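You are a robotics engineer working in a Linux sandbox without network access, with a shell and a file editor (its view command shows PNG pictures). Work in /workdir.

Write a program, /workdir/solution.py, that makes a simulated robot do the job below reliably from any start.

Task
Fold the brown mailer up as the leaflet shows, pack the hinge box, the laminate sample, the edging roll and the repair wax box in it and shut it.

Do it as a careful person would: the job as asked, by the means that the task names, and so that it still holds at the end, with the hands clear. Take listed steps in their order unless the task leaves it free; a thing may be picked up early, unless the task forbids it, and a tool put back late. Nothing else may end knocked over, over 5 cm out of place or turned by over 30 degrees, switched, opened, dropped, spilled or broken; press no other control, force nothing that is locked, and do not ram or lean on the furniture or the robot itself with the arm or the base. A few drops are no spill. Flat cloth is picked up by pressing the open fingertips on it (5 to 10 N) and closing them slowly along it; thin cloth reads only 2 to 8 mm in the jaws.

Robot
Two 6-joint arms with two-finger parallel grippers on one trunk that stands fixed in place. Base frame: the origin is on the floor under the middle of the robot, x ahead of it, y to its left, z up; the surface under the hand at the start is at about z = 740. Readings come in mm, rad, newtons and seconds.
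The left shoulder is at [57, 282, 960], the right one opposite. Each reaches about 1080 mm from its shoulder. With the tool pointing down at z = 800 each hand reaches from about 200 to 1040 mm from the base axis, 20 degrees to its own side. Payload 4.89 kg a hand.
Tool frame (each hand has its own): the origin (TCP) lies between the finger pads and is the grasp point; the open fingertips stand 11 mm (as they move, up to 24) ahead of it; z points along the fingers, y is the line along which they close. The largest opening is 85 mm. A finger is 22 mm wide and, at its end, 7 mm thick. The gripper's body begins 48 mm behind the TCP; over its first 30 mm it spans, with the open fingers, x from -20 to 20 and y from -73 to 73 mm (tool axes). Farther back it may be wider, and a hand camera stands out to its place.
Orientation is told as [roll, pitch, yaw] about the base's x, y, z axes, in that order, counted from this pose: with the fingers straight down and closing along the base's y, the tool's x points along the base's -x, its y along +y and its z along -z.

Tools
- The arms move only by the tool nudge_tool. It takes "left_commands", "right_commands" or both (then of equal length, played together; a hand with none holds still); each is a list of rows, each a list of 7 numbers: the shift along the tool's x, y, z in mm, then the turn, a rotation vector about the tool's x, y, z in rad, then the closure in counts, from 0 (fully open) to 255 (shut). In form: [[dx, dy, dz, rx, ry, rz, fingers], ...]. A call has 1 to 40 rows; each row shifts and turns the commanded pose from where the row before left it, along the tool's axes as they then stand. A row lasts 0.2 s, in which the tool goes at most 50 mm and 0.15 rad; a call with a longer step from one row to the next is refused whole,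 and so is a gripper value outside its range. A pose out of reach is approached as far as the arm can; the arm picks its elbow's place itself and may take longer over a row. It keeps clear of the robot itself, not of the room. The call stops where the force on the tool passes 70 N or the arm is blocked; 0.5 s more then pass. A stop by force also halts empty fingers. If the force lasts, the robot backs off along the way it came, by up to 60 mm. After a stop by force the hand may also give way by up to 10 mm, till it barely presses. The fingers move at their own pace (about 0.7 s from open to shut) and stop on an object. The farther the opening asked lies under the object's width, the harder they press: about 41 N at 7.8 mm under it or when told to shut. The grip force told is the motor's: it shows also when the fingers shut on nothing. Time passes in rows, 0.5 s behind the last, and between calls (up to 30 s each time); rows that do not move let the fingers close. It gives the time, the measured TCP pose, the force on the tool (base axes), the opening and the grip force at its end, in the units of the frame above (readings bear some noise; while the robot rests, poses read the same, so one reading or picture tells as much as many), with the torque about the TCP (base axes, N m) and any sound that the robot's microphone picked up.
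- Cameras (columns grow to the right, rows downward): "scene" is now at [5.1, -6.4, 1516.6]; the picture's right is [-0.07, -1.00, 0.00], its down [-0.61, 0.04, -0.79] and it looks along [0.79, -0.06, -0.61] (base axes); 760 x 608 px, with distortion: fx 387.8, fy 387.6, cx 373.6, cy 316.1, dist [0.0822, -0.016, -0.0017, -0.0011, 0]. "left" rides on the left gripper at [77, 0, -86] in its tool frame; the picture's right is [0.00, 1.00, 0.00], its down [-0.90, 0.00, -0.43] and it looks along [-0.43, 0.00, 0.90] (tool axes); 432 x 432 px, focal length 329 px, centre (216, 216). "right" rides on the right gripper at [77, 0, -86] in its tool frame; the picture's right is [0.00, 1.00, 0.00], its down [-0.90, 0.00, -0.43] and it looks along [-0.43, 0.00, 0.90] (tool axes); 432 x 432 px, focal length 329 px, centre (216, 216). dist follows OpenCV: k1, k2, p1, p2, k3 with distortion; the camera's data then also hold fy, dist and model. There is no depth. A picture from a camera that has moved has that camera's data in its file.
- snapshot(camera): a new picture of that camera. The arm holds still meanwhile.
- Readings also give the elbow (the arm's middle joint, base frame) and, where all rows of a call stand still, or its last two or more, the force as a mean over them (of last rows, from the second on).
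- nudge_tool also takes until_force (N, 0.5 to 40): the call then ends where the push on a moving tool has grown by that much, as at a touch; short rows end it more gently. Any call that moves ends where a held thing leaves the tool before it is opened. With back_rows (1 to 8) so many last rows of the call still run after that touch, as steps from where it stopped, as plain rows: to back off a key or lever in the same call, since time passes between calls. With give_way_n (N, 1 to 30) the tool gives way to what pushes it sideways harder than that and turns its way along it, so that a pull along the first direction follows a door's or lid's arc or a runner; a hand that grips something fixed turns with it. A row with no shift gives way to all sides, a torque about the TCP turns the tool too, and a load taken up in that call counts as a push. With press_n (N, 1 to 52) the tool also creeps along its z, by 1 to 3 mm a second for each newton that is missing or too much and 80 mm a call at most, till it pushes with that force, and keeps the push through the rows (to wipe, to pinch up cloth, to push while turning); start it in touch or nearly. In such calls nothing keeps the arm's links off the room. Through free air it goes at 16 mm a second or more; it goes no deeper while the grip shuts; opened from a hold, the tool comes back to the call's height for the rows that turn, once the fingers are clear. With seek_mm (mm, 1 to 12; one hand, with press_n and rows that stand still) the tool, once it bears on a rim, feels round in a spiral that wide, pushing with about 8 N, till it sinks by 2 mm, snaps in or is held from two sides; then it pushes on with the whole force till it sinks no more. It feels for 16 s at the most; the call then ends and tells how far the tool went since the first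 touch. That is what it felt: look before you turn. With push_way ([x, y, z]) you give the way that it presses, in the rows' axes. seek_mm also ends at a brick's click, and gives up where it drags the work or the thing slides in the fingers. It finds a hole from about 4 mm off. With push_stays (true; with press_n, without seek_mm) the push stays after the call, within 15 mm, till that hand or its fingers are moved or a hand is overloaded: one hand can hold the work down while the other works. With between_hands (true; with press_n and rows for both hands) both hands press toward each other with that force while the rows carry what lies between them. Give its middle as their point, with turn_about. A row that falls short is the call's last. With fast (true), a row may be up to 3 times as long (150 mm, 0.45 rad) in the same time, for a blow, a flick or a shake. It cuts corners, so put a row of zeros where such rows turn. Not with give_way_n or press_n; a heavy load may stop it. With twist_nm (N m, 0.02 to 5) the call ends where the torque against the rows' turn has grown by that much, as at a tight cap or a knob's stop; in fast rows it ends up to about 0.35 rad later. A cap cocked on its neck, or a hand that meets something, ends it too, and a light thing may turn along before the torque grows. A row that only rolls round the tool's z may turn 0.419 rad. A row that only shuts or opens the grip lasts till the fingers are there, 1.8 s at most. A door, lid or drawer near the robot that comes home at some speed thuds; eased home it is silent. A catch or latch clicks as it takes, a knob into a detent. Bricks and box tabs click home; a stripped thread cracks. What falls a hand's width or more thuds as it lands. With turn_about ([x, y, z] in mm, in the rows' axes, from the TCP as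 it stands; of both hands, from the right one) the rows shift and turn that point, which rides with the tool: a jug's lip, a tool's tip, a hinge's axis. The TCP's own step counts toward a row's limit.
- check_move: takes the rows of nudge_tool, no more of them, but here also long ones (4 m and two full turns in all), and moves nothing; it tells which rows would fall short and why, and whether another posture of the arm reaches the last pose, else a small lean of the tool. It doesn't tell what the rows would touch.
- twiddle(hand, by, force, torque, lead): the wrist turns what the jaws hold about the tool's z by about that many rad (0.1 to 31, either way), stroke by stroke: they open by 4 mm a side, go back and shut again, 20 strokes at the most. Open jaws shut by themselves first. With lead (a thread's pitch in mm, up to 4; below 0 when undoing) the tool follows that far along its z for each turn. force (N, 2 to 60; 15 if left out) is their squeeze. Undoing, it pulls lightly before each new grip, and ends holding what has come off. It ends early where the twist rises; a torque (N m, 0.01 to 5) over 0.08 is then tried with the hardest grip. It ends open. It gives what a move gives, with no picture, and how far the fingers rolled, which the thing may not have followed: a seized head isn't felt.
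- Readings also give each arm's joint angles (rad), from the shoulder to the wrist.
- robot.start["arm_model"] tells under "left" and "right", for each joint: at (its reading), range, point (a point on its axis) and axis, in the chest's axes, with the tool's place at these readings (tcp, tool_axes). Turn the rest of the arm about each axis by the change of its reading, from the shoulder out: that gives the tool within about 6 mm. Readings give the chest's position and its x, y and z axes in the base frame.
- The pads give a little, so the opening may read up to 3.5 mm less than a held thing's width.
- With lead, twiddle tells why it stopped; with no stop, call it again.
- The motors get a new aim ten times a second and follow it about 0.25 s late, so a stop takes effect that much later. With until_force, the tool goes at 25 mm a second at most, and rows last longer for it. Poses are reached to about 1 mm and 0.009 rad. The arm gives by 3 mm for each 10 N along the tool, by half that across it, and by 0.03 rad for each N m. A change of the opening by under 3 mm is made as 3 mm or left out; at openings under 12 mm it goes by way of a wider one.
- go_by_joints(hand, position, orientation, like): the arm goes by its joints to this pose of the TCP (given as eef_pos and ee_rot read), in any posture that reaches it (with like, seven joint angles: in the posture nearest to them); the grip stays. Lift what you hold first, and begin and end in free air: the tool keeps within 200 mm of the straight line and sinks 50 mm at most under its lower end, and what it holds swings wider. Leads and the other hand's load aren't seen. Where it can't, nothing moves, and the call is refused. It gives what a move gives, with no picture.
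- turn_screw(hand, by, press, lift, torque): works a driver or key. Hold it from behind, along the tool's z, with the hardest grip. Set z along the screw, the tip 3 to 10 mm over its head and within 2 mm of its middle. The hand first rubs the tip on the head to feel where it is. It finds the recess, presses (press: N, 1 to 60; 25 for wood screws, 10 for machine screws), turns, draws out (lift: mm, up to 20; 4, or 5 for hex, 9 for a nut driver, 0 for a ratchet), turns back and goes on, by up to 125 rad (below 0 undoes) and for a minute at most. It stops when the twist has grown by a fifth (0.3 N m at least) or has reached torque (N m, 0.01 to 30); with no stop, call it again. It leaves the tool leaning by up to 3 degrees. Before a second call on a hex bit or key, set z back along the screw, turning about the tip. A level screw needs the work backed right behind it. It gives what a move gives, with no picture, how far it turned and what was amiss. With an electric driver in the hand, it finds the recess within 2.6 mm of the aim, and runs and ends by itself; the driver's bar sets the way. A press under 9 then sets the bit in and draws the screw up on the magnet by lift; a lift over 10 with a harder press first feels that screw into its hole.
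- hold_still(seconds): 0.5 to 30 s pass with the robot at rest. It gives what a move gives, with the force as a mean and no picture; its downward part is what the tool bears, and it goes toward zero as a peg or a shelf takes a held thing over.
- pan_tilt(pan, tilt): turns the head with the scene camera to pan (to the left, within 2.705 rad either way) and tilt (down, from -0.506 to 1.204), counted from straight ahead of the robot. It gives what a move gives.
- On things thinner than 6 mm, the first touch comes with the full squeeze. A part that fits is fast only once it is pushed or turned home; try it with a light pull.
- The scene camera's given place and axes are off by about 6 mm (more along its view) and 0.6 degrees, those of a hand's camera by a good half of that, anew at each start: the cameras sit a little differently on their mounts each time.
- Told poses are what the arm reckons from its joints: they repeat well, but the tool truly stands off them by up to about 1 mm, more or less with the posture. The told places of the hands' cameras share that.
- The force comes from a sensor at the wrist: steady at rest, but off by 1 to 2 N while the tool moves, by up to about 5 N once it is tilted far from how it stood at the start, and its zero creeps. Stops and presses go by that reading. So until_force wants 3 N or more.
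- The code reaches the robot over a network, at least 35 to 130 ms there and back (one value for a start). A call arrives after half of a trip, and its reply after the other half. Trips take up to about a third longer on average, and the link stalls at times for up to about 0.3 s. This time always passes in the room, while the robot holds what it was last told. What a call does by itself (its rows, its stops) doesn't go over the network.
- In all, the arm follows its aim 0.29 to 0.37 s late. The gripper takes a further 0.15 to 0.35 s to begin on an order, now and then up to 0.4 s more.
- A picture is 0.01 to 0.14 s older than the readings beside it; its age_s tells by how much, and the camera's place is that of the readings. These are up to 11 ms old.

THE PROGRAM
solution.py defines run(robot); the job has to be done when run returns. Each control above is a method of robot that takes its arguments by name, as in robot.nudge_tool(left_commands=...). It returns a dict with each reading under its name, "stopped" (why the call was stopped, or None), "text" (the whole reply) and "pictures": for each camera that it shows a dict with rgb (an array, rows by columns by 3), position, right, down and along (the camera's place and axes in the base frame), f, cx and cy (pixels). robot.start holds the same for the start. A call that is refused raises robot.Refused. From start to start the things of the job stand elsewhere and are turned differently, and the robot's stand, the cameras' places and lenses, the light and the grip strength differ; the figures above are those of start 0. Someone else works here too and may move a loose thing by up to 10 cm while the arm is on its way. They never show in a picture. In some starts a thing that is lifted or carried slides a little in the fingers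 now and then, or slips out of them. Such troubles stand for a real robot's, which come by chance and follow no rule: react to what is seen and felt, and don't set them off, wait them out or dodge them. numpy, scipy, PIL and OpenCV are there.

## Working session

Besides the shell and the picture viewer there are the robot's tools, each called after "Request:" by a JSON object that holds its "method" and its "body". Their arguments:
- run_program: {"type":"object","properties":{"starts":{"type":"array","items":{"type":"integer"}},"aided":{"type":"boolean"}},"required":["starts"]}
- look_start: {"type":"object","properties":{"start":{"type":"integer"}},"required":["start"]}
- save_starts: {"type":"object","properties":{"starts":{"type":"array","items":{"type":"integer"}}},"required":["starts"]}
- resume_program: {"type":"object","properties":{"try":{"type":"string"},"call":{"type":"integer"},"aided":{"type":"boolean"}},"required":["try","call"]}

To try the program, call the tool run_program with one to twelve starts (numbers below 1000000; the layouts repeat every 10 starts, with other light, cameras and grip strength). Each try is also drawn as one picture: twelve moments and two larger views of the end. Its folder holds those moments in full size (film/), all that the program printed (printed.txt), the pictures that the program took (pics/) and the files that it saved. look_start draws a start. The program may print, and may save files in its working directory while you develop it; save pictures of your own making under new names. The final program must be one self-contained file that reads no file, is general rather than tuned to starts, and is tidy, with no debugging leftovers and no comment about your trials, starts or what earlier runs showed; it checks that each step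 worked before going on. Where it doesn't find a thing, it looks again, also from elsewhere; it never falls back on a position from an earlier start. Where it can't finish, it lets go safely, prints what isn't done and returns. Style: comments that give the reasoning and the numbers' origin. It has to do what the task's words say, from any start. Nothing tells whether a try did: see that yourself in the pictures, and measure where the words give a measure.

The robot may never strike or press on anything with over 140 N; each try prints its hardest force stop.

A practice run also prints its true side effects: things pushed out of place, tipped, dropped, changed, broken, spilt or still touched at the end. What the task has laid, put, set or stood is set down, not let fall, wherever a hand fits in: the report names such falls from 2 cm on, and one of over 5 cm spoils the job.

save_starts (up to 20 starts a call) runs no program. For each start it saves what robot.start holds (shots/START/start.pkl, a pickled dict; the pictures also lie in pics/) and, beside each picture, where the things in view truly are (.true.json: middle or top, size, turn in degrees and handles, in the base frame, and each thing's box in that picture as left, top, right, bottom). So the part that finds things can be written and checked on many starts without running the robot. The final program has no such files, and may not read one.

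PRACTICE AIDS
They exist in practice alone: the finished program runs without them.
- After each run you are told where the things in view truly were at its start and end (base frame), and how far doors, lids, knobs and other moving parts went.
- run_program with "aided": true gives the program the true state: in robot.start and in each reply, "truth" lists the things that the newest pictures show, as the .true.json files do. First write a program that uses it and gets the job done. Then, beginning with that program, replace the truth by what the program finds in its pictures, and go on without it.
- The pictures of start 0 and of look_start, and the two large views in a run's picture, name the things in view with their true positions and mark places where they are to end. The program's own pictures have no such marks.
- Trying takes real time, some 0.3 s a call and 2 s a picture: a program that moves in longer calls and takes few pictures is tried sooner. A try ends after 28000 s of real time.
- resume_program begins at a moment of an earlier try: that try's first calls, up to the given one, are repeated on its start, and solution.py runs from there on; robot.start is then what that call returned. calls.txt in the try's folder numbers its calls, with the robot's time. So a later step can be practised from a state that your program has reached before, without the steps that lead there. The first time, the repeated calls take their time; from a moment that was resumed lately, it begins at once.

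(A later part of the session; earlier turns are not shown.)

```bash
cd /workdir; head -50 runs/003_start5/printed.txt | cut -c1-220 | grep -v -e joint -e elbow -e chest -e ^left_; cd runs/003_start5/pics; ls; python3 -c "
import cv2,numpy as np,glob
L=[cv2.resize(cv2.rotate(cv2.imread(n),cv2.ROTATE_180),None,fx=1.7,fy=1.7,interpolation=cv2.INTER_CUBIC) for n in sorted(glob.glob('*_left.png'))[-4:]]
L=[(255*(l/255.)**0.6).astype(np.uint8) for l in L]
cv2.imwrite('/tmp/b.png',np.vstack([np.hstack(L[:2]),np.hstack(L[2:])]))
"
```

```text
l 4.5 None [650.8, 60.0, 1001.2] [-1.569, -0.002, -0.435] [0.8, 3.7, 1.4] 85.3
r 7.8 None [619.3, -88.6, 931.7] [-0.002, 0.002, -0.002] [0.1, 0.1, 0.0] 0.0
r 12.0 None [619.4, -89.2, 931.9] [-0.002, -0.005, 1.574] [-0.2, 0.4, 0.5] 0.0
r 14.7 None [619.7, -88.7, 932.2] [-0.002, 0.005, 1.573] [-0.3, -0.2, 0.2] 84.8
r 17.4 None [619.8, -88.6, 931.4] [-0.004, 0.003, 1.566] [-0.4, 0.4, -0.1] 42.0
r 23.9 None [900.0, -259.6, 800.0] [0.002, 0.001, -0.003] [-0.1, 0.2, -0.3] 0.0
r 24.9 None [900.5, -259.6, 771.9] [0.002, 0.0, -0.002] [-0.1, -0.1, -0.1] 0.0
touch 27.9 stopped in row 12 (right hand): the force on the tool changed by as much as was asked; the commanded pose now lies on the row's line, as far along as the tool got [900.2, -260.1, 764.1] [0.002, 0.0, -0.002] [-
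t: 27.9
right_eef_pos: [900.2, -260.1, 764.1]
right_ee_rot: [0.002, 0.0, -0.002]
right_wrist_force: [-0.5, -0.1, 0.9]
right_wrist_torque: [0.02, -0.03, 0.0]
right_finger_gap: 0.0
right_grip_force: 30.8
head pan, tilt: [-0.051, 0.833]
stopped in row 12 (right hand): the force on the tool changed by as much as was asked; the commanded pose now lies on the row's line, as far along as the tool got
rest 29.2 None [900.3, -260.1, 764.1] [0.002, 0.0, -0.002] [0.0, -0.2, 0.3] 0.0
push 30.2 None [900.3, -260.1, 764.1] [0.002, 0.0, -0.002] [-0.9, -0.2, 3.6] 0.0
rest 31.5 None [900.3, -260.1, 764.1] [0.0, 0.0, -0.002] [-0.9, -0.5, 3.6] 0.0
push 32.5 None [900.3, -260.1, 764.1] [0.0, 0.0, -0.002] [-2.3, -0.7, 7.4] 0.0
rest 33.8 None [900.3, -260.1, 764.1] [0.0, 0.0, -0.002] [-2.3, -0.8, 7.6] 0.0
push 34.8 None [900.3, -260.1, 764.1] [0.0, -0.002, -0.002] [-3.1, -0.8, 10.9] 0.0
rest 36.1 None [900.3, -260.1, 764.1] [0.0, -0.002, -0.002] [-3.5, -0.8, 11.1] 0.0
back 37.1 None [900.3, -260.1, 764.1] [0.0, 0.0, -0.002] [-2.9, -0.8, 9.4] 0.0
back 38.0 None [900.3, -260.1, 764.1] [0.0, 0.0, -0.002] [-2.4, -0.6, 7.6] 0.0
back 39.0 None [900.3, -260.1, 764.1] [0.0, 0.0, -0.002] [-1.8, -0.4, 5.8] 0.0
back 39.9 None [900.3, -260.1, 764.1] [0.0, 0.0, -0.002] [-1.0, -0.3, 4.0] 0.0
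back 40.9 None [900.3, -260.1, 764.1] [0.002, 0.0, -0.002] [-0.4, -0.2, 2.7] 0.0
back 41.8 None [900.2, -260.1, 764.1] [0.002, 0.0, -0.002] [0.0, 0.0, 0.6] 0.0
back 42.8 None [900.1, -260.0, 765.2] [0.002, 0.0, -0.002] [0.5, -0.4, 0.1] 0.0
back 43.7 None [900.3, -260.0, 766.2] [0.002, 0.0, -0.002] [0.4, -0.1, 0.0] 0.0
r 44.8 None [900.1, -260.0, 800.0] [0.002, 0.0, 0.007] [0.3, 0.0, 0.3] 0.0
r 46.8 None [734.2, -59.6, 799.2] [-0.002, -0.005, -0.004] [0.1, -0.3, -0.2] 0.0
r 47.7 None [734.0, -59.7, 771.1] [0.002, 0.005, -0.003] [0.3, 0.0, 0.0] 0.0
touch 50.0 stopped in row 8 (right hand): the force on the tool changed by as much as was asked; the commanded pose now lies on the row's line, as far along as the tool got [734.0, -59.6, 767.3] [0.002, 0.005, -0.003] [-
push 50.9 None [733.9, -59.6, 767.2] [0.002, 0.003, -0.003] [-1.0, -0.2, 4.2] 0.0
000_left.json
000_left.png
000_right.json
000_right.png
000_scene.json
000_scene.png
003_left.json
003_left.png
007_left.json
007_left.png
011_left.json
011_left.png
014_left.json
014_left.png
018_left.json
018_left.png
```

View /tmp/b.png

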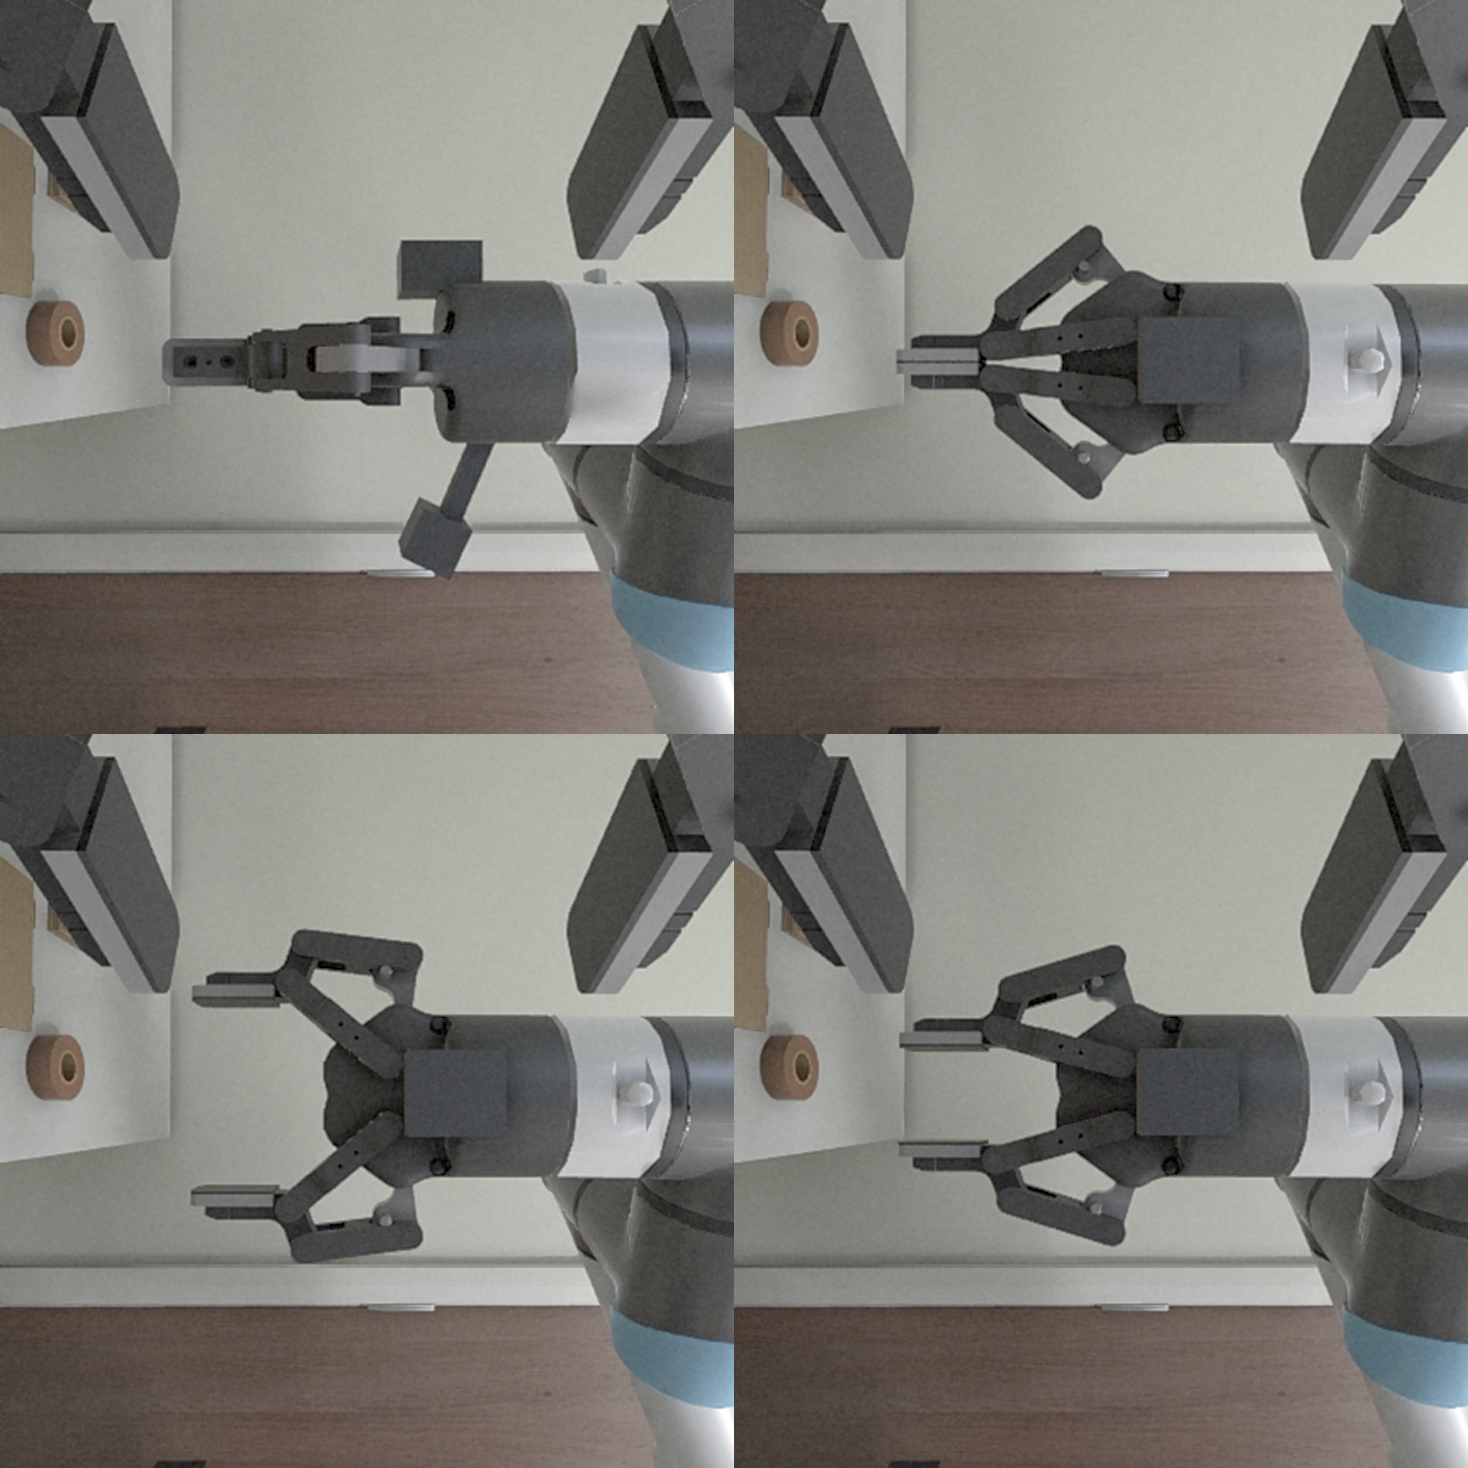

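```bash
cd /workdir; cat > dev/lib1.py <<'EOF'
import numpy as np, cv2, json, pickle, math
from scipy.spatial.transform import Rotation as Rot
R0 = np.diag([-1.0, 1.0, -1.0])
TIP=24.1
def rpy2R(rpy): return Rot.from_euler('xyz', rpy).as_matrix() @ R0
def R2rpy(R): return Rot.from_matrix(R @ R0.T).as_euler('xyz')
def unit(v): v=np.array(v,float); return v/np.linalg.norm(v)
def sind(a): return math.sin(math.radians(a))
def cosd(a): return math.cos(math.radians(a))
def rot(axis,deg): return Rot.from_rotvec(unit(axis)*math.radians(deg)).as_matrix()
U,V,W=np.eye(3)
def ori(cam=-90, lean=0, toward=0):
    """cam: azimuth (deg, from +u to +v) of the camera side; the wrist leans by lean toward azimuth toward"""
    x=np.array([cosd(cam),sind(cam),0]); z=-W
    R=np.stack([x,np.cross(z,x),z],1)
    return rot([-sind(toward),cosd(toward),0],lean)@R
class Frame:
    def __init__(s,x,y,yaw,z=740.0):
        s.o=np.array([x,y,z],float); s.yaw=yaw; s.R=rot(W,yaw)
    def pose(s,p,R,off=(0,0,TIP)):
        Rw=s.R@R
        return s.o+s.R@np.array(p,float)-Rw@np.array(off,float), Rw
    def local(s,p): return s.R.T@(np.array(p)-s.o)
class Rig:
    def __init__(s, robot):
        s.r = robot; s.last = robot.start
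        if 'left_eef_pos' not in s.last: s.last=robot.hold_still(seconds=0.5)
        s.grip = {h:int(round(np.clip(255*(1-s.last[h+'_finger_gap']/85.2),0,255))) for h in ('left','right')}
        s.cmd = {h:s.pose(h) for h in ('left','right')}
        s.n=0
    def pose(s,h): return np.array(s.last[h+'_eef_pos'],float), rpy2R(s.last[h+'_ee_rot'])
    def force(s,h): return np.array(s.last[h+'_wrist_force'])
    def tip(s,h,off=(0,0,TIP)):
        p,R=s.pose(h); return p+R@np.array(off,float)
    def move(s,left=None,right=None,step=45,turn=0.14,gl=None,gr=None,rest=0,**kw):
        ways={h:(w if isinstance(w,list) else [w]) for h,w in (('left',left),('right',right)) if w is not None}
        for h,g in (('left',gl),('right',gr)):
            if g is not None:
                s.grip[h]=g; ways.setdefault(h,[s.cmd[h]])
        n=max(len(w) for w in ways.values())
        cur={h:s.cmd[h] for h in ways}; dense={h:[] for h in ways}
        for i in range(n):
            tg={h:w[min(i,len(w)-1)] for h,w in ways.items()}
            rv={h:Rot.from_matrix(cur[h][1].T@tg[h][1]).as_rotvec() for h in ways}
            k=max(1,*[int(np.ceil(max(np.linalg.norm(tg[h][0]-cur[h][0])/step,np.linalg.norm(rv[h])/turn)-1e-6)) for h in ways])
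            for h in ways:
                for j in range(1,k+1):
                    dense[h].append((cur[h][0]+(tg[h][0]-cur[h][0])*j/k, cur[h][1]@Rot.from_rotvec(rv[h]*j/k).as_matrix()))
                cur[h]=tg[h]
        for h in ways: dense[h]+=[dense[h][-1]]*rest
        N=len(next(iter(dense.values())))
        for a in range(0,N,40):
            args={}; before=dict(s.cmd)
            for h in ways:
                rows=[]; p,R=s.cmd[h]
                for q,Q in dense[h][a:a+40]:
                    rows.append([float(x) for x in (*(R.T@(q-p)),*Rot.from_matrix(R.T@Q).as_rotvec())]+[int(s.grip[h])]); p,R=q,Q
                args[h+'_commands']=rows; s.cmd[h]=(p,R)
            s.last=s.r.nudge_tool(**args,**kw); s.n+=1
            st=s.last['stopped']
            if st:
                if 'as was asked' not in st: print('STOP',s.n,st)
                for h in ways:
                    pts=[before[h]]+dense[h][a:a+40]; m=s.pose(h)[0]; best=None
                    for (p,R),(q,Q) in zip(pts,pts[1:]):
                        d=q-p; t=np.clip((m-p)@d/max(d@d,1e-9),0,1); e=np.linalg.norm(p+t*d-m)
                        if best is None or e<best[0]: best=(e,p+t*d,R@Rot.from_rotvec(t*Rot.from_matrix(R.T@Q).as_rotvec()).as_matrix())
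                    s.cmd[h]=best[1:]
                break
            extra=[l for l in s.last['text'].split('\n') if not l.startswith(('t:','left','right','chest','head'))]
            if extra: print('TEXT',s.n,extra)
        return s.last
    def one(s,h,way,g=None,**kw): return s.move(**{h:way,'g'+h[0]:g},**kw)
    def shifted(s,h,d): return s.cmd[h][0]+np.array(d,float), s.cmd[h][1]
    def snap(s,c):
        r=s.r.snapshot(camera=c); s.n+=1
        if 'truth' in r: s.last=dict(s.last,truth=r['truth'])
        return r['pictures'][c]
    def truth(s): return {t['name'].replace('brown mailer ',''):t for t in s.last['truth']}
    def frame(s):
        T=s.truth(); m=T['brown mailer']; return Frame(m['centre'][0],m['centre'][1],m['yaw'])
    def show(s,tag,F,hands=('left','right')):
        T=s.truth() if 'truth' in s.last else {}
        ang=' '.join(f"{''.join(w[0] for w in n.split())}={t['now']:.0f}" for n,t in sorted(T.items()) if 'now' in t and abs(t['now'])>0.6)
        m=T.get('brown mailer')
        ms=f"{np.round(F.local(m['centre']),0).tolist()} y{m['yaw']-F.yaw:.0f} t{m['tilt']}" if m else ''
        hs=' '.join(f"{h[0].upper()}{np.round(F.local(s.tip(h)),1).tolist()} F{np.round(F.R.T@s.force(h),1).tolist()}" for h in hands)
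        print(f"{s.n} {tag} {hs} | {ms} | {ang}".replace(', ',','))
EOF
cat dev/lib1.py > solution.py; cat >> solution.py <<'EOF'
def run(robot):
    g=Rig(robot); F=g.frame(); F=Frame(734,-28,-90.65)
    P=F.pose
    g.move(left=P([-350,0,250],ori()),right=P([350,0,250],ori()),gl=255,gr=255)
    g.snap('scene')
    RL=ori(-90,35,150); RR=ori(-90)
    g.move(left=P([-50,30,60],RL),right=P([50,-145,60],RR))
    g.move(left=P([-50,30,15],RL),right=P([50,-145,8],RR))
    g.move(left=P([-50,30,-5],RL),step=2,until_force=4); g.show('hold',F)
    g.move(left=g.shifted('left',[0,0,-10])); g.show('hold',F)
    g.move(right=P([50,-145,-5],RR),step=2,until_force=4); g.show('table',F)
    w0=F.local(g.tip('right'))[2]
    g.move(right=P([50,-145,w0+0.3],RR)); g.show('table',F)
    g.move(right=P([50,-130,w0+0.3],RR),step=2,until_force=4); g.show('edge',F)
    v0=F.local(g.tip('right'))[1]
    g.move(right=P([50,v0+2.5,w0+0.3],RR)); g.show('pre',F)
    for th in [2,4,7,10,15,20,25,30,40,50]:
        g.move(right=P([50,v0+2.5+63.3*(1-cosd(th)),w0+0.3+63.3*sind(th)],RR),step=4); g.show(f'arc{th}',F)
    g.snap('scene'); g.snap('left')
    g.move(right=P([50,-145,45],RR),step=5); g.show('release',F)
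    g.move(right=P([50,-145,20],RR),step=5); g.show('release',F)
    g.move(right=P([50,-77,20],RR),step=5); g.show('push',F)
    g.move(right=P([50,-145,20],RR),step=10); g.show('release',F)
    robot.hold_still(seconds=5)
    g.move(right=P([50,-145,20],RR),step=10); g.show('release',F)
EOF
```

```text
(no output)
```

Request:
{"method": "run_program", "body": {"starts": [5], "aided": true}}

```text
start 5: the program ran to its end; ended at 42 s after 28 calls; force stops 0; side effects: spares mailer is still touched; picture: runs/004_start5/film.png
truly, at the start (base frame, mm): brown mailer middle [734.0, -28.0, 741.0], turned -91.0 degrees; hinge box middle [767.0, 327.0, 749.0], turned 34.0 degrees; brown mailer inside top [738.0, -28.0, 743.0], turned -91.0 degrees; laminate sample middle [781.0, -321.0, 749.0], turned -92.0 degrees; edging roll middle [647.0, -285.0, 749.0], turned 45.0 degrees; repair wax box middle [648.0, 302.0, 748.0], turned -20.0 degrees; brown mailer left front ear middle [641.0, 102.0, 741.0], turned to -0.0 degrees (shut 90.0, open 0.0); brown mailer left inner wall middle [736.0, 176.0, 741.0], turned to 0.0 degrees (shut 90.0, open 0.0); brown mailer right front ear middle [638.0, -156.0, 741.0], turned to -0.0 degrees (shut 90.0, open 0.0); brown mailer left wall top middle [736.0, 142.0, 741.0], turned to 0.0 degrees (shut 90.0, open 0.0); brown mailer left outer wall middle [735.0, 107.0, 741.0], turned to 0.0 degrees (shut 90.0, open 0.0); brown mailer right wall top middle [732.0, -198.0, 741.0], turned to 0.0 degrees (shut 90.0, open 0.0); brown mailer right outer wall middle [732.0, -163.0, 741.0], turned to 0.0 degrees (shut 90.0, open 0.0); brown mailer right inner wall middle [731.0, -232.0, 741.0], turned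 to 0.0 degrees (shut 90.0, open 0.0); brown mailer front wall middle [638.0, -27.0, 741.0], turned to 0.0 degrees (shut 90.0, open 0.0); brown mailer right back ear middle [826.0, -158.0, 741.0], turned to 0.0 degrees (shut 90.0, open 0.0)
truly, at the end (base frame, mm): brown mailer middle [737.0, -28.0, 741.0], turned -90.0 degrees; hinge box middle [767.0, 327.0, 749.0], turned 34.0 degrees; brown mailer inside top [741.0, -28.0, 743.0], turned -90.0 degrees; laminate sample middle [781.0, -321.0, 749.0], turned -92.0 degrees; edging roll middle [647.0, -285.0, 749.0], turned 45.0 degrees; repair wax box middle [648.0, 302.0, 748.0], turned -20.0 degrees; brown mailer front wall middle [641.0, -29.0, 742.0], turned to 0.1 degrees (shut 90.0, open 0.0); brown mailer left outer wall middle [736.0, 107.0, 741.0], turned to -0.0 degrees (shut 90.0, open 0.0); brown mailer back wall middle [832.0, -28.0, 741.0], turned to -0.0 degrees (shut 90.0, open 0.0); brown mailer left back ear middle [830.0, 101.0, 742.0], turned to 0.0 degrees (shut 90.0, open 0.0); brown mailer right front ear middle [643.0, -157.0, 742.0], turned to 0.0 degrees (shut 90.0, open 0.0); brown mailer left wall top middle [736.0, 142.0, 741.0], turned to -0.0 degrees (shut 90.0, open 0.0); brown mailer left front ear middle [642.0, 100.0, 742.0], turned to 0.0 degrees (shut 90.0, open 0.0); brown mailer left inner wall middle [736.0, 176.0, 741.0], turned to 0.0 degrees (shut 90.0, open 0.0); brown mailer lid middle [926.0, -27.0, 741.0], turned to 0.0 degrees (shut 90.0, open 0.0); brown mailer right outer wall middle [737.0, -163.0, 741.0], turned to -0.0 degrees (shut 90.0, open 0.0)
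truly, parts that move: brown mailer left front ear turns from 90 (shut) to 0 (open) degrees: -0 at the start, -0 to -0 on the way, 0 at the end; brown mailer left inner wall turns from 90 (shut) to 0 (open) degrees: 0 at the start, 0 to 0 on the way, 0 at the end; brown mailer right front ear turns from 90 (shut) to 0 (open) degrees: -0 at the start, -0 to -0 on the way, 0 at the end; brown mailer left wall top turns from 90 (shut) to 0 (open) degrees: 0 at the start, 0 to 0 on the way, -0 at the end; brown mailer left outer wall turns from 90 (shut) to 0 (open) degrees: 0 at the start, 0 to 0 on the way, -0 at the end; brown mailer right wall top turns from 90 (shut) to 0 (open) degrees: 0 at the start, 0 to 0 on the way, 0 at the end; brown mailer right outer wall turns from 90 (shut) to 0 (open) degrees: 0 at the start, 0 to 0 on the way, -0 at the end; brown mailer right inner wall turns from 90 (shut) to 0 (open) degrees: 0 at the start, 0 to 0 on the way, 0 at the end
5 hold L[-49.2,30.8,7.9] F[-2.4,0.2,3.4] R[49.9,-144.7,8.4] F[0.3,0.2,0.0] | [0.0,0.0,1.0] y-0 t0 | 
6 hold L[-49.7,30.9,6.4] F[-3.7,-5.9,21.3] R[49.9,-145.0,8.8] F[0.2,-0.1,0.1] | [0.0,0.0,1.0] y-0 t0 | 
7 table L[-49.7,30.9,7.2] F[-2.3,-0.9,6.4] R[50.1,-144.5,0.2] F[-0.2,-0.5,0.2] | [0.0,0.0,1.0] y-0 t0 | 
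8 table L[-49.6,30.9,7.1] F[-2.7,-0.7,5.9] R[50.1,-144.4,0.3] F[-0.1,-0.3,0.0] | [0.0,0.0,1.0] y-0 t0 | 
9 edge L[-50.1,31.8,7.8] F[-2.2,1.0,2.8] R[50.7,-136.9,0.0] F[-0.1,-0.1,0.1] | [-0.0,2.0,1.0] y1 t0 | 
10 pre L[-50.0,31.8,7.9] F[-2.8,1.0,3.3] R[49.9,-134.7,0.1] F[0.3,-2.0,0.3] | [-0.0,2.0,1.0] y1 t0 | 
11 arc2 L[-50.0,31.7,7.8] F[-2.4,1.1,2.8] R[50.0,-134.5,2.2] F[0.1,-0.1,-0.3] | [-0.0,3.0,1.0] y1 t0 | 
12 arc4 L[-50.0,31.7,7.8] F[-2.2,0.8,2.8] R[50.1,-134.5,4.2] F[0.1,-0.2,-0.1] | [-0.0,3.0,1.0] y1 t0 | 
13 arc7 L[-50.0,31.7,7.8] F[-2.4,0.6,2.7] R[50.0,-133.6,7.6] F[0.1,-0.2,-0.2] | [-0.0,3.0,1.0] y1 t0 | 
14 arc10 L[-50.0,31.7,7.8] F[-2.4,0.5,2.7] R[50.0,-133.6,10.6] F[0.1,-0.3,-0.8] | [-0.0,3.0,1.0] y1 t0 | 
15 arc15 L[-50.0,31.7,7.8] F[-2.1,0.9,2.9] R[49.9,-132.6,16.4] F[0.2,0.2,-0.6] | [-0.0,3.0,1.0] y1 t0 | 
16 arc20 L[-50.0,31.7,7.8] F[-2.5,0.7,2.9] R[50.0,-131.0,21.3] F[-0.2,-0.1,0.0] | [-0.0,3.0,1.0] y1 t0 | 
17 arc25 L[-50.0,31.7,7.8] F[-2.6,0.6,2.8] R[50.0,-128.6,26.5] F[-0.2,-0.0,-0.2] | [-0.0,3.0,1.0] y1 t0 | 
18 arc30 L[-50.0,31.7,7.8] F[-2.3,0.9,2.9] R[50.0,-126.0,31.8] F[0.3,0.0,-0.8] | [-0.0,3.0,1.0] y1 t0 | 
19 arc40 L[-50.0,31.7,7.8] F[-2.4,0.5,3.0] R[50.4,-120.0,40.7] F[0.1,0.0,-0.7] | [-0.0,3.0,1.0] y1 t0 | 
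20 arc50 L[-50.0,31.7,7.8] F[-2.2,0.6,2.9] R[50.5,-112.0,47.9] F[0.5,-0.1,0.1] | [-0.0,3.0,1.0] y1 t0 | 
23 release L[-49.9,31.7,7.8] F[-2.5,0.6,2.9] R[50.1,-144.3,44.0] F[-0.3,0.5,0.1] | [-0.0,3.0,1.0] y1 t0 | 
24 release L[-49.9,31.7,7.8] F[-2.7,0.3,3.0] R[49.8,-144.6,19.5] F[-0.1,-0.4,0.3] | [-0.0,3.0,1.0] y1 t0 | 
25 push L[-49.9,31.6,7.8] F[-3.0,0.3,3.2] R[49.4,-76.4,19.2] F[-0.1,-0.4,-0.3] | [-0.0,3.0,1.0] y1 t0 | 
26 release L[-49.9,31.6,7.8] F[-2.4,0.5,3.1] R[49.8,-143.5,19.5] F[-0.0,0.4,0.3] | [-0.0,3.0,1.0] y1 t0 | 
27 release L[-49.9,31.6,7.8] F[-2.1,0.1,3.1] R[49.7,-143.7,19.2] F[-0.1,0.6,0.3] | [-0.0,3.0,1.0] y1 t0 |
```

```bash
cd /workdir; cat $(ls -d runs/* | tail -1)/printed.txt
```

```text
5 hold L[-49.2,30.8,7.9] F[-2.4,0.2,3.4] R[49.9,-144.7,8.4] F[0.3,0.2,0.0] | [0.0,0.0,1.0] y-0 t0 | 
6 hold L[-49.7,30.9,6.4] F[-3.7,-5.9,21.3] R[49.9,-145.0,8.8] F[0.2,-0.1,0.1] | [0.0,0.0,1.0] y-0 t0 | 
7 table L[-49.7,30.9,7.2] F[-2.3,-0.9,6.4] R[50.1,-144.5,0.2] F[-0.2,-0.5,0.2] | [0.0,0.0,1.0] y-0 t0 | 
8 table L[-49.6,30.9,7.1] F[-2.7,-0.7,5.9] R[50.1,-144.4,0.3] F[-0.1,-0.3,0.0] | [0.0,0.0,1.0] y-0 t0 | 
9 edge L[-50.1,31.8,7.8] F[-2.2,1.0,2.8] R[50.7,-136.9,0.0] F[-0.1,-0.1,0.1] | [-0.0,2.0,1.0] y1 t0 | 
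10 pre L[-50.0,31.8,7.9] F[-2.8,1.0,3.3] R[49.9,-134.7,0.1] F[0.3,-2.0,0.3] | [-0.0,2.0,1.0] y1 t0 | 
11 arc2 L[-50.0,31.7,7.8] F[-2.4,1.1,2.8] R[50.0,-134.5,2.2] F[0.1,-0.1,-0.3] | [-0.0,3.0,1.0] y1 t0 | 
12 arc4 L[-50.0,31.7,7.8] F[-2.2,0.8,2.8] R[50.1,-134.5,4.2] F[0.1,-0.2,-0.1] | [-0.0,3.0,1.0] y1 t0 | 
13 arc7 L[-50.0,31.7,7.8] F[-2.4,0.6,2.7] R[50.0,-133.6,7.6] F[0.1,-0.2,-0.2] | [-0.0,3.0,1.0] y1 t0 | 
14 arc10 L[-50.0,31.7,7.8] F[-2.4,0.5,2.7] R[50.0,-133.6,10.6] F[0.1,-0.3,-0.8] | [-0.0,3.0,1.0] y1 t0 | 
15 arc15 L[-50.0,31.7,7.8] F[-2.1,0.9,2.9] R[49.9,-132.6,16.4] F[0.2,0.2,-0.6] | [-0.0,3.0,1.0] y1 t0 | 
16 arc20 L[-50.0,31.7,7.8] F[-2.5,0.7,2.9] R[50.0,-131.0,21.3] F[-0.2,-0.1,0.0] | [-0.0,3.0,1.0] y1 t0 | 
17 arc25 L[-50.0,31.7,7.8] F[-2.6,0.6,2.8] R[50.0,-128.6,26.5] F[-0.2,-0.0,-0.2] | [-0.0,3.0,1.0] y1 t0 | 
18 arc30 L[-50.0,31.7,7.8] F[-2.3,0.9,2.9] R[50.0,-126.0,31.8] F[0.3,0.0,-0.8] | [-0.0,3.0,1.0] y1 t0 | 
19 arc40 L[-50.0,31.7,7.8] F[-2.4,0.5,3.0] R[50.4,-120.0,40.7] F[0.1,0.0,-0.7] | [-0.0,3.0,1.0] y1 t0 | 
20 arc50 L[-50.0,31.7,7.8] F[-2.2,0.6,2.9] R[50.5,-112.0,47.9] F[0.5,-0.1,0.1] | [-0.0,3.0,1.0] y1 t0 | 
23 release L[-49.9,31.7,7.8] F[-2.5,0.6,2.9] R[50.1,-144.3,44.0] F[-0.3,0.5,0.1] | [-0.0,3.0,1.0] y1 t0 | 
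24 release L[-49.9,31.7,7.8] F[-2.7,0.3,3.0] R[49.8,-144.6,19.5] F[-0.1,-0.4,0.3] | [-0.0,3.0,1.0] y1 t0 | 
25 push L[-49.9,31.6,7.8] F[-3.0,0.3,3.2] R[49.4,-76.4,19.2] F[-0.1,-0.4,-0.3] | [-0.0,3.0,1.0] y1 t0 | 
26 release L[-49.9,31.6,7.8] F[-2.4,0.5,3.1] R[49.8,-143.5,19.5] F[-0.0,0.4,0.3] | [-0.0,3.0,1.0] y1 t0 | 
27 release L[-49.9,31.6,7.8] F[-2.1,0.1,3.1] R[49.7,-143.7,19.2] F[-0.1,0.6,0.3] | [-0.0,3.0,1.0] y1 t0 | 
```

```bash
cd /workdir; cat dev/lib1.py > solution.py; cat >> solution.py <<'EOF'
def run(robot):
    g=Rig(robot); F=g.frame(); F=Frame(734,-28,-90.65)
    P=F.pose
    g.move(left=P([-350,0,250],ori()),right=P([350,0,250],ori()),gl=255,gr=255)
    g.snap('scene')
    RL=ori(-90,35,150); RR=ori(-90)
    g.move(left=P([-50,30,60],RL),right=P([50,-145,60],RR))
    g.move(left=P([-50,30,15],RL),right=P([50,-145,8],RR))
    g.move(right=P([50,-145,-5],RR),step=2,until_force=4); g.show('table',F)
    w0=F.local(g.tip('right'))[2]
    g.move(left=P([-50,30,-3],RL),step=4); g.show('hold',F)
    g.move(right=P([50,-145,w0+0.3],RR)); g.show('table',F)
    v0=-140
    while (F.R.T@g.force('right'))[1]>-7 and v0<-125:
        v0+=1.5
        g.move(right=P([50,v0,w0+0.3],RR)); g.show('edge',F)
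    for th in [2,4,7,10,15,20,25,30,40,50]:
        g.move(right=P([50,v0+63.3*(1-cosd(th)),w0+0.3+63.3*sind(th)],RR),step=4); g.show(f'arc{th}',F)
    g.snap('scene'); g.snap('left')
    g.move(right=P([50,-145,45],RR),step=5); g.show('release',F)
    g.move(right=P([50,-145,10],RR),step=10); g.show('release',F)
    g.move(right=P([50,-77,20],RR),step=5); g.show('push',F)
    g.move(right=P([50,-145,20],RR),step=10); g.show('release',F)
    robot.hold_still(seconds=5)
    g.move(right=P([50,-145,20],RR),step=10); g.show('release',F)
EOF

```

```text
(no output)
```

Request:
{"method": "run_program", "body": {"starts": [5], "aided": true}}

```text
start 5: the program ran to its end; ended at 44 s after 31 calls; force stops 0; side effects: spares mailer is still touched; picture: runs/005_start5/film.png
truly, at the start (base frame, mm): brown mailer middle [734.0, -28.0, 741.0], turned -91.0 degrees; hinge box middle [767.0, 327.0, 749.0], turned 34.0 degrees; brown mailer inside top [738.0, -28.0, 743.0], turned -91.0 degrees; laminate sample middle [781.0, -321.0, 749.0], turned -92.0 degrees; edging roll middle [647.0, -285.0, 749.0], turned 45.0 degrees; repair wax box middle [648.0, 302.0, 748.0], turned -20.0 degrees; brown mailer left front ear middle [641.0, 102.0, 741.0], turned to -0.0 degrees (shut 90.0, open 0.0); brown mailer left inner wall middle [736.0, 176.0, 741.0], turned to 0.0 degrees (shut 90.0, open 0.0); brown mailer right front ear middle [638.0, -156.0, 741.0], turned to -0.0 degrees (shut 90.0, open 0.0); brown mailer left wall top middle [736.0, 142.0, 741.0], turned to 0.0 degrees (shut 90.0, open 0.0); brown mailer left outer wall middle [735.0, 107.0, 741.0], turned to 0.0 degrees (shut 90.0, open 0.0); brown mailer right wall top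 middle [732.0, -198.0, 741.0], turned to 0.0 degrees (shut 90.0, open 0.0); brown mailer right outer wall middle [732.0, -163.0, 741.0], turned to 0.0 degrees (shut 90.0, open 0.0); brown mailer right inner wall middle [731.0, -232.0, 741.0], turned to 0.0 degrees (shut 90.0, open 0.0); brown mailer front wall middle [638.0, -27.0, 741.0], turned to 0.0 degrees (shut 90.0, open 0.0); brown mailer right back ear middle [826.0, -158.0, 741.0], turned to 0.0 degrees (shut 90.0, open 0.0)
truly, at the end (base frame, mm): brown mailer middle [738.0, -29.0, 741.0], turned -89.0 degrees; hinge box middle [767.0, 327.0, 749.0], turned 34.0 degrees; brown mailer inside top [742.0, -29.0, 743.0], turned -89.0 degrees; laminate sample middle [781.0, -321.0, 749.0], turned -92.0 degrees; edging roll middle [647.0, -285.0, 749.0], turned 45.0 degrees; repair wax box middle [648.0, 302.0, 748.0], turned -20.0 degrees; brown mailer front wall middle [643.0, -30.0, 742.0], turned to 0.9 degrees (shut 90.0, open 0.0); brown mailer left outer wall middle [736.0, 106.0, 742.0], turned to 0.0 degrees (shut 90.0, open 0.0); brown mailer back wall middle [834.0, -27.0, 741.0], turned to 0.0 degrees (shut 90.0, open 0.0); brown mailer left back ear middle [830.0, 102.0, 742.0], turned to 0.0 degrees (shut 90.0, open 0.0); brown mailer right front ear middle [646.0, -159.0, 742.0], turned to 0.0 degrees (shut 90.0, open 0.0); brown mailer left wall top middle [735.0, 141.0, 742.0], turned to -0.0 degrees (shut 90.0, open 0.0); brown mailer left inner wall middle [735.0, 175.0, 742.0], turned to -0.0 degrees (shut 90.0, open 0.0); brown mailer left front ear middle [642.0, 98.0, 742.0], turned to 0.0 degrees (shut 90.0, open 0.0); brown mailer lid middle [928.0, -25.0, 741.0], turned to -0.0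 degrees (shut 90.0, open 0.0); brown mailer right outer wall middle [741.0, -164.0, 742.0], turned to 0.0 degrees (shut 90.0, open 0.0)
truly, parts that move: brown mailer left front ear turns from 90 (shut) to 0 (open) degrees: -0 at the start, -0 to -0 on the way, 0 at the end; brown mailer left inner wall turns from 90 (shut) to 0 (open) degrees: 0 at the start, 0 to 0 on the way, -0 at the end; brown mailer right front ear turns from 90 (shut) to 0 (open) degrees: -0 at the start, -0 to -0 on the way, 0 at the end; brown mailer left wall top turns from 90 (shut) to 0 (open) degrees: 0 at the start, 0 to 0 on the way, -0 at the end; brown mailer left outer wall turns from 90 (shut) to 0 (open) degrees: 0 at the start, 0 to 0 on the way, 0 at the end; brown mailer right wall top turns from 90 (shut) to 0 (open) degrees: 0 at the start, 0 to 0 on the way, 0 at the end; brown mailer right outer wall turns from 90 (shut) to 0 (open) degrees: 0 at the start, 0 to 0 on the way, 0 at the end; brown mailer right inner wall turns from 90 (shut) to 0 (open) degrees: 0 at the start, 0 to 0 on the way, 0 at the end
] y-0 t0 | 
6 hold L[-49.5,30.4,6.6] F[-3.8,-5.8,20.4] R[50.0,-145.2,0.3] F[0.1,-0.1,0.5] | [0.0,0.0,1.0] y-0 t0 | 
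7 table L[-49.5,30.5,6.6] F[-3.7,-5.7,20.7] R[50.0,-145.2,0.3] F[-0.1,-0.0,0.7] | [0.0,0.0,1.0] y-0 t0 | 
8 edge L[-49.5,30.5,6.6] F[-3.8,-5.9,20.3] R[50.1,-138.7,0.1] F[0.2,-0.4,0.0] | [0.0,0.0,1.0] y-0 t0 | 
9 edge L[-49.5,30.7,6.6] F[-3.3,-4.9,20.5] R[50.4,-137.6,0.3] F[0.1,-3.0,0.2] | [0.0,0.0,1.0] y-0 t0 | 
10 edge L[-49.9,31.1,6.4] F[-3.7,-3.9,20.2] R[50.6,-136.8,0.5] F[0.6,-3.3,0.6] | [-0.0,1.0,1.0] y1 t0 | 
11 edge L[-50.2,32.0,6.3] F[-4.3,-1.5,19.7] R[50.2,-135.4,0.8] F[2.1,-5.0,0.2] | [-0.0,2.0,1.0] y1 t0 | 
12 edge L[-50.4,32.5,6.3] F[-4.1,-0.7,19.6] R[50.7,-134.3,0.8] F[2.0,-5.6,0.7] | [-0.0,3.0,1.0] y1 t0 | 
13 edge L[-50.2,32.6,6.4] F[-4.4,0.3,19.1] R[50.7,-133.7,0.6] F[3.0,-7.7,2.4] | [-0.0,3.0,1.0] y1 t0 | 
14 arc2 L[-50.4,33.1,6.4] F[-4.5,1.5,18.7] R[50.2,-132.6,2.2] F[1.6,-5.3,-0.3] | [-0.0,4.0,1.0] y2 t0 | fw=1
15 arc4 L[-50.4,33.2,6.4] F[-4.8,1.6,18.6] R[50.1,-130.4,4.7] F[-0.5,-0.2,-0.5] | [1.0,4.0,1.0] y2 t0 | fw=1
16 arc7 L[-50.4,33.2,6.4] F[-4.6,1.5,18.8] R[50.0,-130.8,8.5] F[-0.5,-0.0,-0.3] | [1.0,4.0,1.0] y2 t0 | fw=1
17 arc10 L[-50.4,33.2,6.4] F[-4.5,1.6,18.9] R[50.3,-130.1,11.9] F[-0.1,-0.3,-0.4] | [1.0,4.0,1.0] y2 t0 | fw=1
18 arc15 L[-50.4,33.2,6.4] F[-4.7,1.1,18.8] R[50.1,-129.0,17.0] F[-0.1,-0.1,-0.5] | [1.0,4.0,1.0] y2 t0 | fw=1
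19 arc20 L[-50.4,33.2,6.4] F[-4.2,1.6,19.1] R[49.9,-127.4,22.4] F[0.5,-0.3,-0.5] | [1.0,4.0,1.0] y2 t0 | fw=1
20 arc25 L[-50.4,33.2,6.4] F[-4.5,1.3,18.7] R[50.1,-125.0,27.0] F[-0.2,-0.1,-0.5] | [1.0,4.0,1.0] y2 t0 | fw=1
21 arc30 L[-50.4,33.2,6.4] F[-4.4,1.1,19.1] R[49.7,-122.5,31.9] F[0.1,-0.2,-0.5] | [1.0,4.0,1.0] y2 t0 | fw=1
22 arc40 L[-50.4,33.2,6.4] F[-4.7,1.0,19.2] R[50.4,-115.7,41.5] F[-0.1,-0.2,-0.4] | [1.0,4.0,1.0] y2 t0 | fw=1
23 arc50 L[-50.4,33.2,6.4] F[-4.6,1.3,18.8] R[50.7,-109.0,49.3] F[-0.3,-0.1,0.0] | [1.0,4.0,1.0] y2 t0 | fw=1
26 release L[-50.4,33.2,6.4] F[-4.5,1.3,18.7] R[50.1,-145.1,44.9] F[0.4,0.4,0.0] | [1.0,4.0,1.0] y2 t0 | fw=1
27 release L[-50.3,33.2,6.4] F[-4.6,1.2,19.1] R[50.0,-145.5,9.8] F[0.3,-0.1,-0.2] | [1.0,4.0,1.0] y2 t0 | fw=1
28 push L[-50.3,33.2,6.4] F[-4.3,1.4,18.4] R[50.1,-76.7,19.2] F[0.2,-0.5,0.1] | [1.0,4.0,1.0] y2 t0 | fw=1
29 release L[-50.3,33.2,6.4] F[-3.8,1.6,18.4] R[49.8,-144.1,19.9] F[0.1,0.2,-0.1] | [1.0,4.0,1.0] y2 t0 | fw=1
30 release L[-50.3,33.2,6.4] F[-4.4,1.2,18.9] R[49.8,-144.2,19.7] F[-0.2,0.2,0.0] | [1.0,4.0,1.0] y2 t0 | fw=1
```

```bash
cd /workdir; cat dev/lib1.py > solution.py; cat >> solution.py <<'EOF'
def run(robot):
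    g=Rig(robot); F=g.frame(); F=Frame(734,-28,-90.65)
    P=F.pose
    g.move(left=P([-350,0,250],ori()),right=P([350,0,250],ori()),gl=255,gr=255)
    g.snap('scene')
    RL=ori(-90,40,120); RR=ori(-90)
    g.move(left=P([30,40,60],RL),right=P([40,-145,60],RR))
    g.move(left=P([30,40,15],RL),right=P([40,-145,8],RR))
    g.move(right=P([40,-145,-5],RR),step=2,until_force=4)
    w0=F.local(g.tip('right'))[2]
    g.move(left=P([30,40,-10],RL),step=4); g.show('hold',F)
    for name,RR,off,gr in [('x',ori(-90),(-11,0,TIP),255),('y',ori(0),(0,7,TIP),255),('y lean',ori(0,6,-90),(0,7,TIP),255)]:
        R=F.R@RR
        off=np.array(off,float)
        if (RR@off)[1]<0: off[:2]*=-1
        low=14*sind(6) if 'lean' in name else 0
        g.move(right=P([40,-140,20],RR,off),gr=gr)
        g.move(right=P([40,-135,w0+0.2+low],RR,off),step=10)
        v0=F.local(g.truth()['front wall']['centre'])[1]-31.6+5
        g.move(right=P([40,v0,w0+0.2+low],RR,off),step=2); g.show(name,F,['right'])
        for th in [1,2,3,5,8,15]:
            g.move(right=P([40,v0+63.3*(1-cosd(th)),w0+0.2+low+63.3*sind(th)],RR,off),step=4); g.show(f'arc{th}',F,['right'])
        g.move(right=P([40,-140,20],RR,off),gr=gr); g.show('rel',F)
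        if g.truth()['front wall']['now']>4: break
EOF

```

```text
(no output)
```

Request:
{"method": "run_program", "body": {"starts": [5], "aided": true}}

```text
start 5: the program ran to its end; ended at 45 s after 36 calls; force stops 0; side effects: none; picture: runs/006_start5/film.png
truly, at the start (base frame, mm): brown mailer middle [734.0, -28.0, 741.0], turned -91.0 degrees; hinge box middle [767.0, 327.0, 749.0], turned 34.0 degrees; brown mailer inside top [738.0, -28.0, 743.0], turned -91.0 degrees; laminate sample middle [781.0, -321.0, 749.0], turned -92.0 degrees; edging roll middle [647.0, -285.0, 749.0], turned 45.0 degrees; repair wax box middle [648.0, 302.0, 748.0], turned -20.0 degrees; brown mailer left front ear middle [641.0, 102.0, 741.0], turned to -0.0 degrees (shut 90.0, open 0.0); brown mailer left inner wall middle [736.0, 176.0, 741.0], turned to 0.0 degrees (shut 90.0, open 0.0); brown mailer right front ear middle [638.0, -156.0, 741.0], turned to -0.0 degrees (shut 90.0, open 0.0); brown mailer left wall top middle [736.0, 142.0, 741.0], turned to 0.0 degrees (shut 90.0, open 0.0); brown mailer left outer wall middle [735.0, 107.0, 741.0], turned to 0.0 degrees (shut 90.0, open 0.0); brown mailer right wall top middle [732.0, -198.0, 741.0], turned to 0.0 degrees (shut 90.0, open 0.0); brown mailer right outer wall middle [732.0, -163.0, 741.0], turned to 0.0 degrees (shut 90.0, open 0.0); brown mailer right inner wall middle [731.0, -232.0, 741.0], turned to 0.0 degrees (shut 90.0, open 0.0); brown mailer front wall middle [638.0, -27.0, 741.0], turned to 0.0 degrees (shut 90.0, open 0.0); brown mailer right back ear middle [826.0, -158.0, 741.0], turned to 0.0 degrees (shut 90.0, open 0.0)
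truly, at the end (base frame, mm): brown mailer middle [734.0, -28.0, 741.0], turned -91.0 degrees; hinge box middle [767.0, 327.0, 749.0], turned 34.0 degrees; brown mailer inside top [738.0, -28.0, 743.0], turned -91.0 degrees; edging roll middle [647.0, -285.0, 749.0], turned 45.0 degrees; repair wax box middle [648.0, 302.0, 748.0], turned -20.0 degrees; brown mailer back wall middle [829.0, -29.0, 741.0], turned to -0.0 degrees (shut 90.0, open 0.0); brown mailer right front ear middle [638.0, -156.0, 741.0], turned to -0.0 degrees (shut 90.0, open 0.0); brown mailer front wall middle [638.0, -27.0, 741.0], turned to 0.0 degrees (shut 90.0, open 0.0); brown mailer left back ear middle [829.0, 99.0, 741.0], turned to 0.0 degrees (shut 90.0, open 0.0); brown mailer left outer wall middle [735.0, 107.0, 741.0], turned to 0.0 degrees (shut 90.0, open 0.0); brown mailer lid middle [923.0, -30.0, 741.0], turned to -0.0 degrees (shut 90.0, open 0.0); brown mailer left wall top middle [736.0, 142.0, 741.0], turned to 0.0 degrees (shut 90.0, open 0.0); brown mailer right outer wall middle [732.0, -163.0, 741.0], turned to 0.0 degrees (shut 90.0, open 0.0); brown mailer left lid wing middle [926.0, 85.0, 741.0], turned to 0.0 degrees (shut 90.0, open 0.0); brown mailer left front ear middle [641.0, 102.0, 741.0], turned to -0.0 degrees (shut 90.0, open 0.0); brown mailer left inner wall middle [736.0, 176.0, 741.0], turned to 0.0 degrees (shut 90.0, open 0.0)
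truly, parts that move: brown mailer left front ear turns from 90 (shut) to 0 (open) degrees: -0 at the start, -0 to -0 on the way, -0 at the end; brown mailer left inner wall turns from 90 (shut) to 0 (open) degrees: 0 at the start, 0 to 0 on the way, 0 at the end; brown mailer right front ear turns from 90 (shut) to 0 (open) degrees: -0 at the start, -0 to -0 on the way, -0 at the end; brown mailer left wall top turns from 90 (shut) to 0 (open) degrees: 0 at the start, 0 to 0 on the way, 0 at the end; brown mailer left outer wall turns from 90 (shut) to 0 (open) degrees: 0 at the start, 0 to 0 on the way, 0 at the end; brown mailer right wall top turns from 90 (shut) to 0 (open) degrees: 0 at the start, 0 to 0 on the way, 0 at the end; brown mailer right outer wall turns from 90 (shut) to 0 (open) degrees: 0 at the start, 0 to 0 on the way, 0 at the end; brown mailer right inner wall turns from 90 (shut) to 0 (open) degrees: 0 at the start, 0 to 0 on the way, 0 at the end
6 hold L[-29.0,39.8,18.2] F[-1.3,-0.7,1.1] R[71.0,-130.1,13.9] F[0.1,-0.2,0.4] | [0.0,0.0,1.0] y-0 t0 | 
9 x R[71.3,-118.5,32.7] F[0.2,0.0,0.7] | [0.0,0.0,1.0] y-0 t0 | 
10 arc1 R[71.3,-118.6,33.4] F[-0.4,-0.3,-0.2] | [0.0,0.0,1.0] y-0 t0 | 
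11 arc2 R[71.2,-118.5,34.5] F[0.1,-0.2,-0.4] | [0.0,0.0,1.0] y-0 t0 | 
12 arc3 R[71.3,-118.4,35.6] F[0.2,0.2,-0.3] | [0.0,0.0,1.0] y-0 t0 | 
13 arc5 R[71.1,-118.4,37.6] F[0.0,-0.3,-0.1] | [0.0,0.0,1.0] y-0 t0 | 
14 arc8 R[71.2,-118.3,41.3] F[-0.5,-0.1,-0.3] | [0.0,0.0,1.0] y-0 t0 | 
15 arc15 R[71.2,-116.7,48.9] F[0.2,-0.2,-0.1] | [0.0,0.0,1.0] y-0 t0 | 
16 rel L[-29.1,39.7,18.0] F[-2.0,-0.6,1.3] R[70.5,-135.6,38.6] F[0.1,0.2,0.3] | [0.0,0.0,1.0] y-0 t0 | 
19 y R[71.1,-114.4,32.6] F[0.0,-0.5,0.0] | [0.0,0.0,1.0] y-0 t0 | 
20 arc1 R[71.3,-114.4,33.9] F[-0.5,-0.5,0.1] | [0.0,0.0,1.0] y-0 t0 | 
21 arc2 R[71.3,-114.3,34.9] F[-0.1,-0.3,0.1] | [0.0,0.0,1.0] y-0 t0 | 
22 arc3 R[71.2,-114.3,36.1] F[0.2,0.1,-0.3] | [0.0,0.0,1.0] y-0 t0 | 
23 arc5 R[71.0,-114.3,37.8] F[-0.1,-0.1,-0.1] | [0.0,0.0,1.0] y-0 t0 | 
24 arc8 R[71.1,-114.2,41.5] F[-0.2,-0.3,-0.1] | [0.0,0.0,1.0] y-0 t0 | 
25 arc15 R[71.1,-112.4,48.7] F[0.0,0.0,-0.7] | [0.0,0.0,1.0] y-0 t0 | 
26 rel L[-29.1,39.7,17.9] F[-2.0,-0.8,1.3] R[70.7,-131.8,38.8] F[0.1,0.3,0.6] | [0.0,0.0,1.0] y-0 t0 | 
29 y lean R[70.8,-114.4,33.1] F[-0.2,-0.0,0.4] | [0.0,0.0,1.0] y-0 t0 | 
30 arc1 R[70.8,-114.4,34.1] F[0.1,-0.1,0.4] | [0.0,0.0,1.0] y-0 t0 | 
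31 arc2 R[70.9,-114.3,35.3] F[-0.1,-0.0,-0.2] | [0.0,0.0,1.0] y-0 t0 | 
32 arc3 R[70.9,-114.4,36.2] F[-0.2,0.2,-0.3] | [0.0,0.0,1.0] y-0 t0 | 
33 arc5 R[70.8,-114.3,38.9] F[0.1,0.2,-0.3] | [0.0,0.0,1.0] y-0 t0 | 
34 arc8 R[70.8,-114.2,42.1] F[-0.0,0.2,-0.1] | [0.0,0.0,1.0] y-0 t0 | 
35 arc15 R[71.1,-112.2,50.0] F[0.0,0.0,0.1] | [0.0,0.0,1.0] y-0 t0 | 
36 rel L[-29.1,39.7,18.0] F[-2.2,-0.9,1.0] R[70.5,-131.8,38.5] F[-0.0,0.5,0.6] | [0.0,0.0,1.0] y-0 t0 |
```

```bash
cd /workdir; cat runs/006_start5/calls.txt | head -8; python3 -c "
import cv2,glob
f=sorted(glob.glob('runs/006_start5/film/*'))
print(f)
im=cv2.imread(f[6]); print(im.shape); cv2.imwrite('/tmp/a.png',im)"
```

```text
1 2.0 s nudge_tool
2 2.1 s snapshot
3 4.8 s nudge_tool
4 5.9 s nudge_tool
5 8.1 s nudge_tool
6 10.2 s nudge_tool
7 11.2 s nudge_tool
8 12.1 s nudge_tool
['runs/006_start5/film/00_0s.png', 'runs/006_start5/film/01_2s.png', 'runs/006_start5/film/02_8s.png', 'runs/006_start5/film/03_8s.png', 'runs/006_start5/film/04_14s.png', 'runs/006_start5/film/05_20s.png', 'runs/006_start5/film/06_25s.png', 'runs/006_start5/film/07_31s.png', 'runs/006_start5/film/08_38s.png', 'runs/006_start5/film/09_38s.png', 'runs/006_start5/film/10_44s.png', 'runs/006_start5/film/11_45s.png']
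(400, 640, 3)
```

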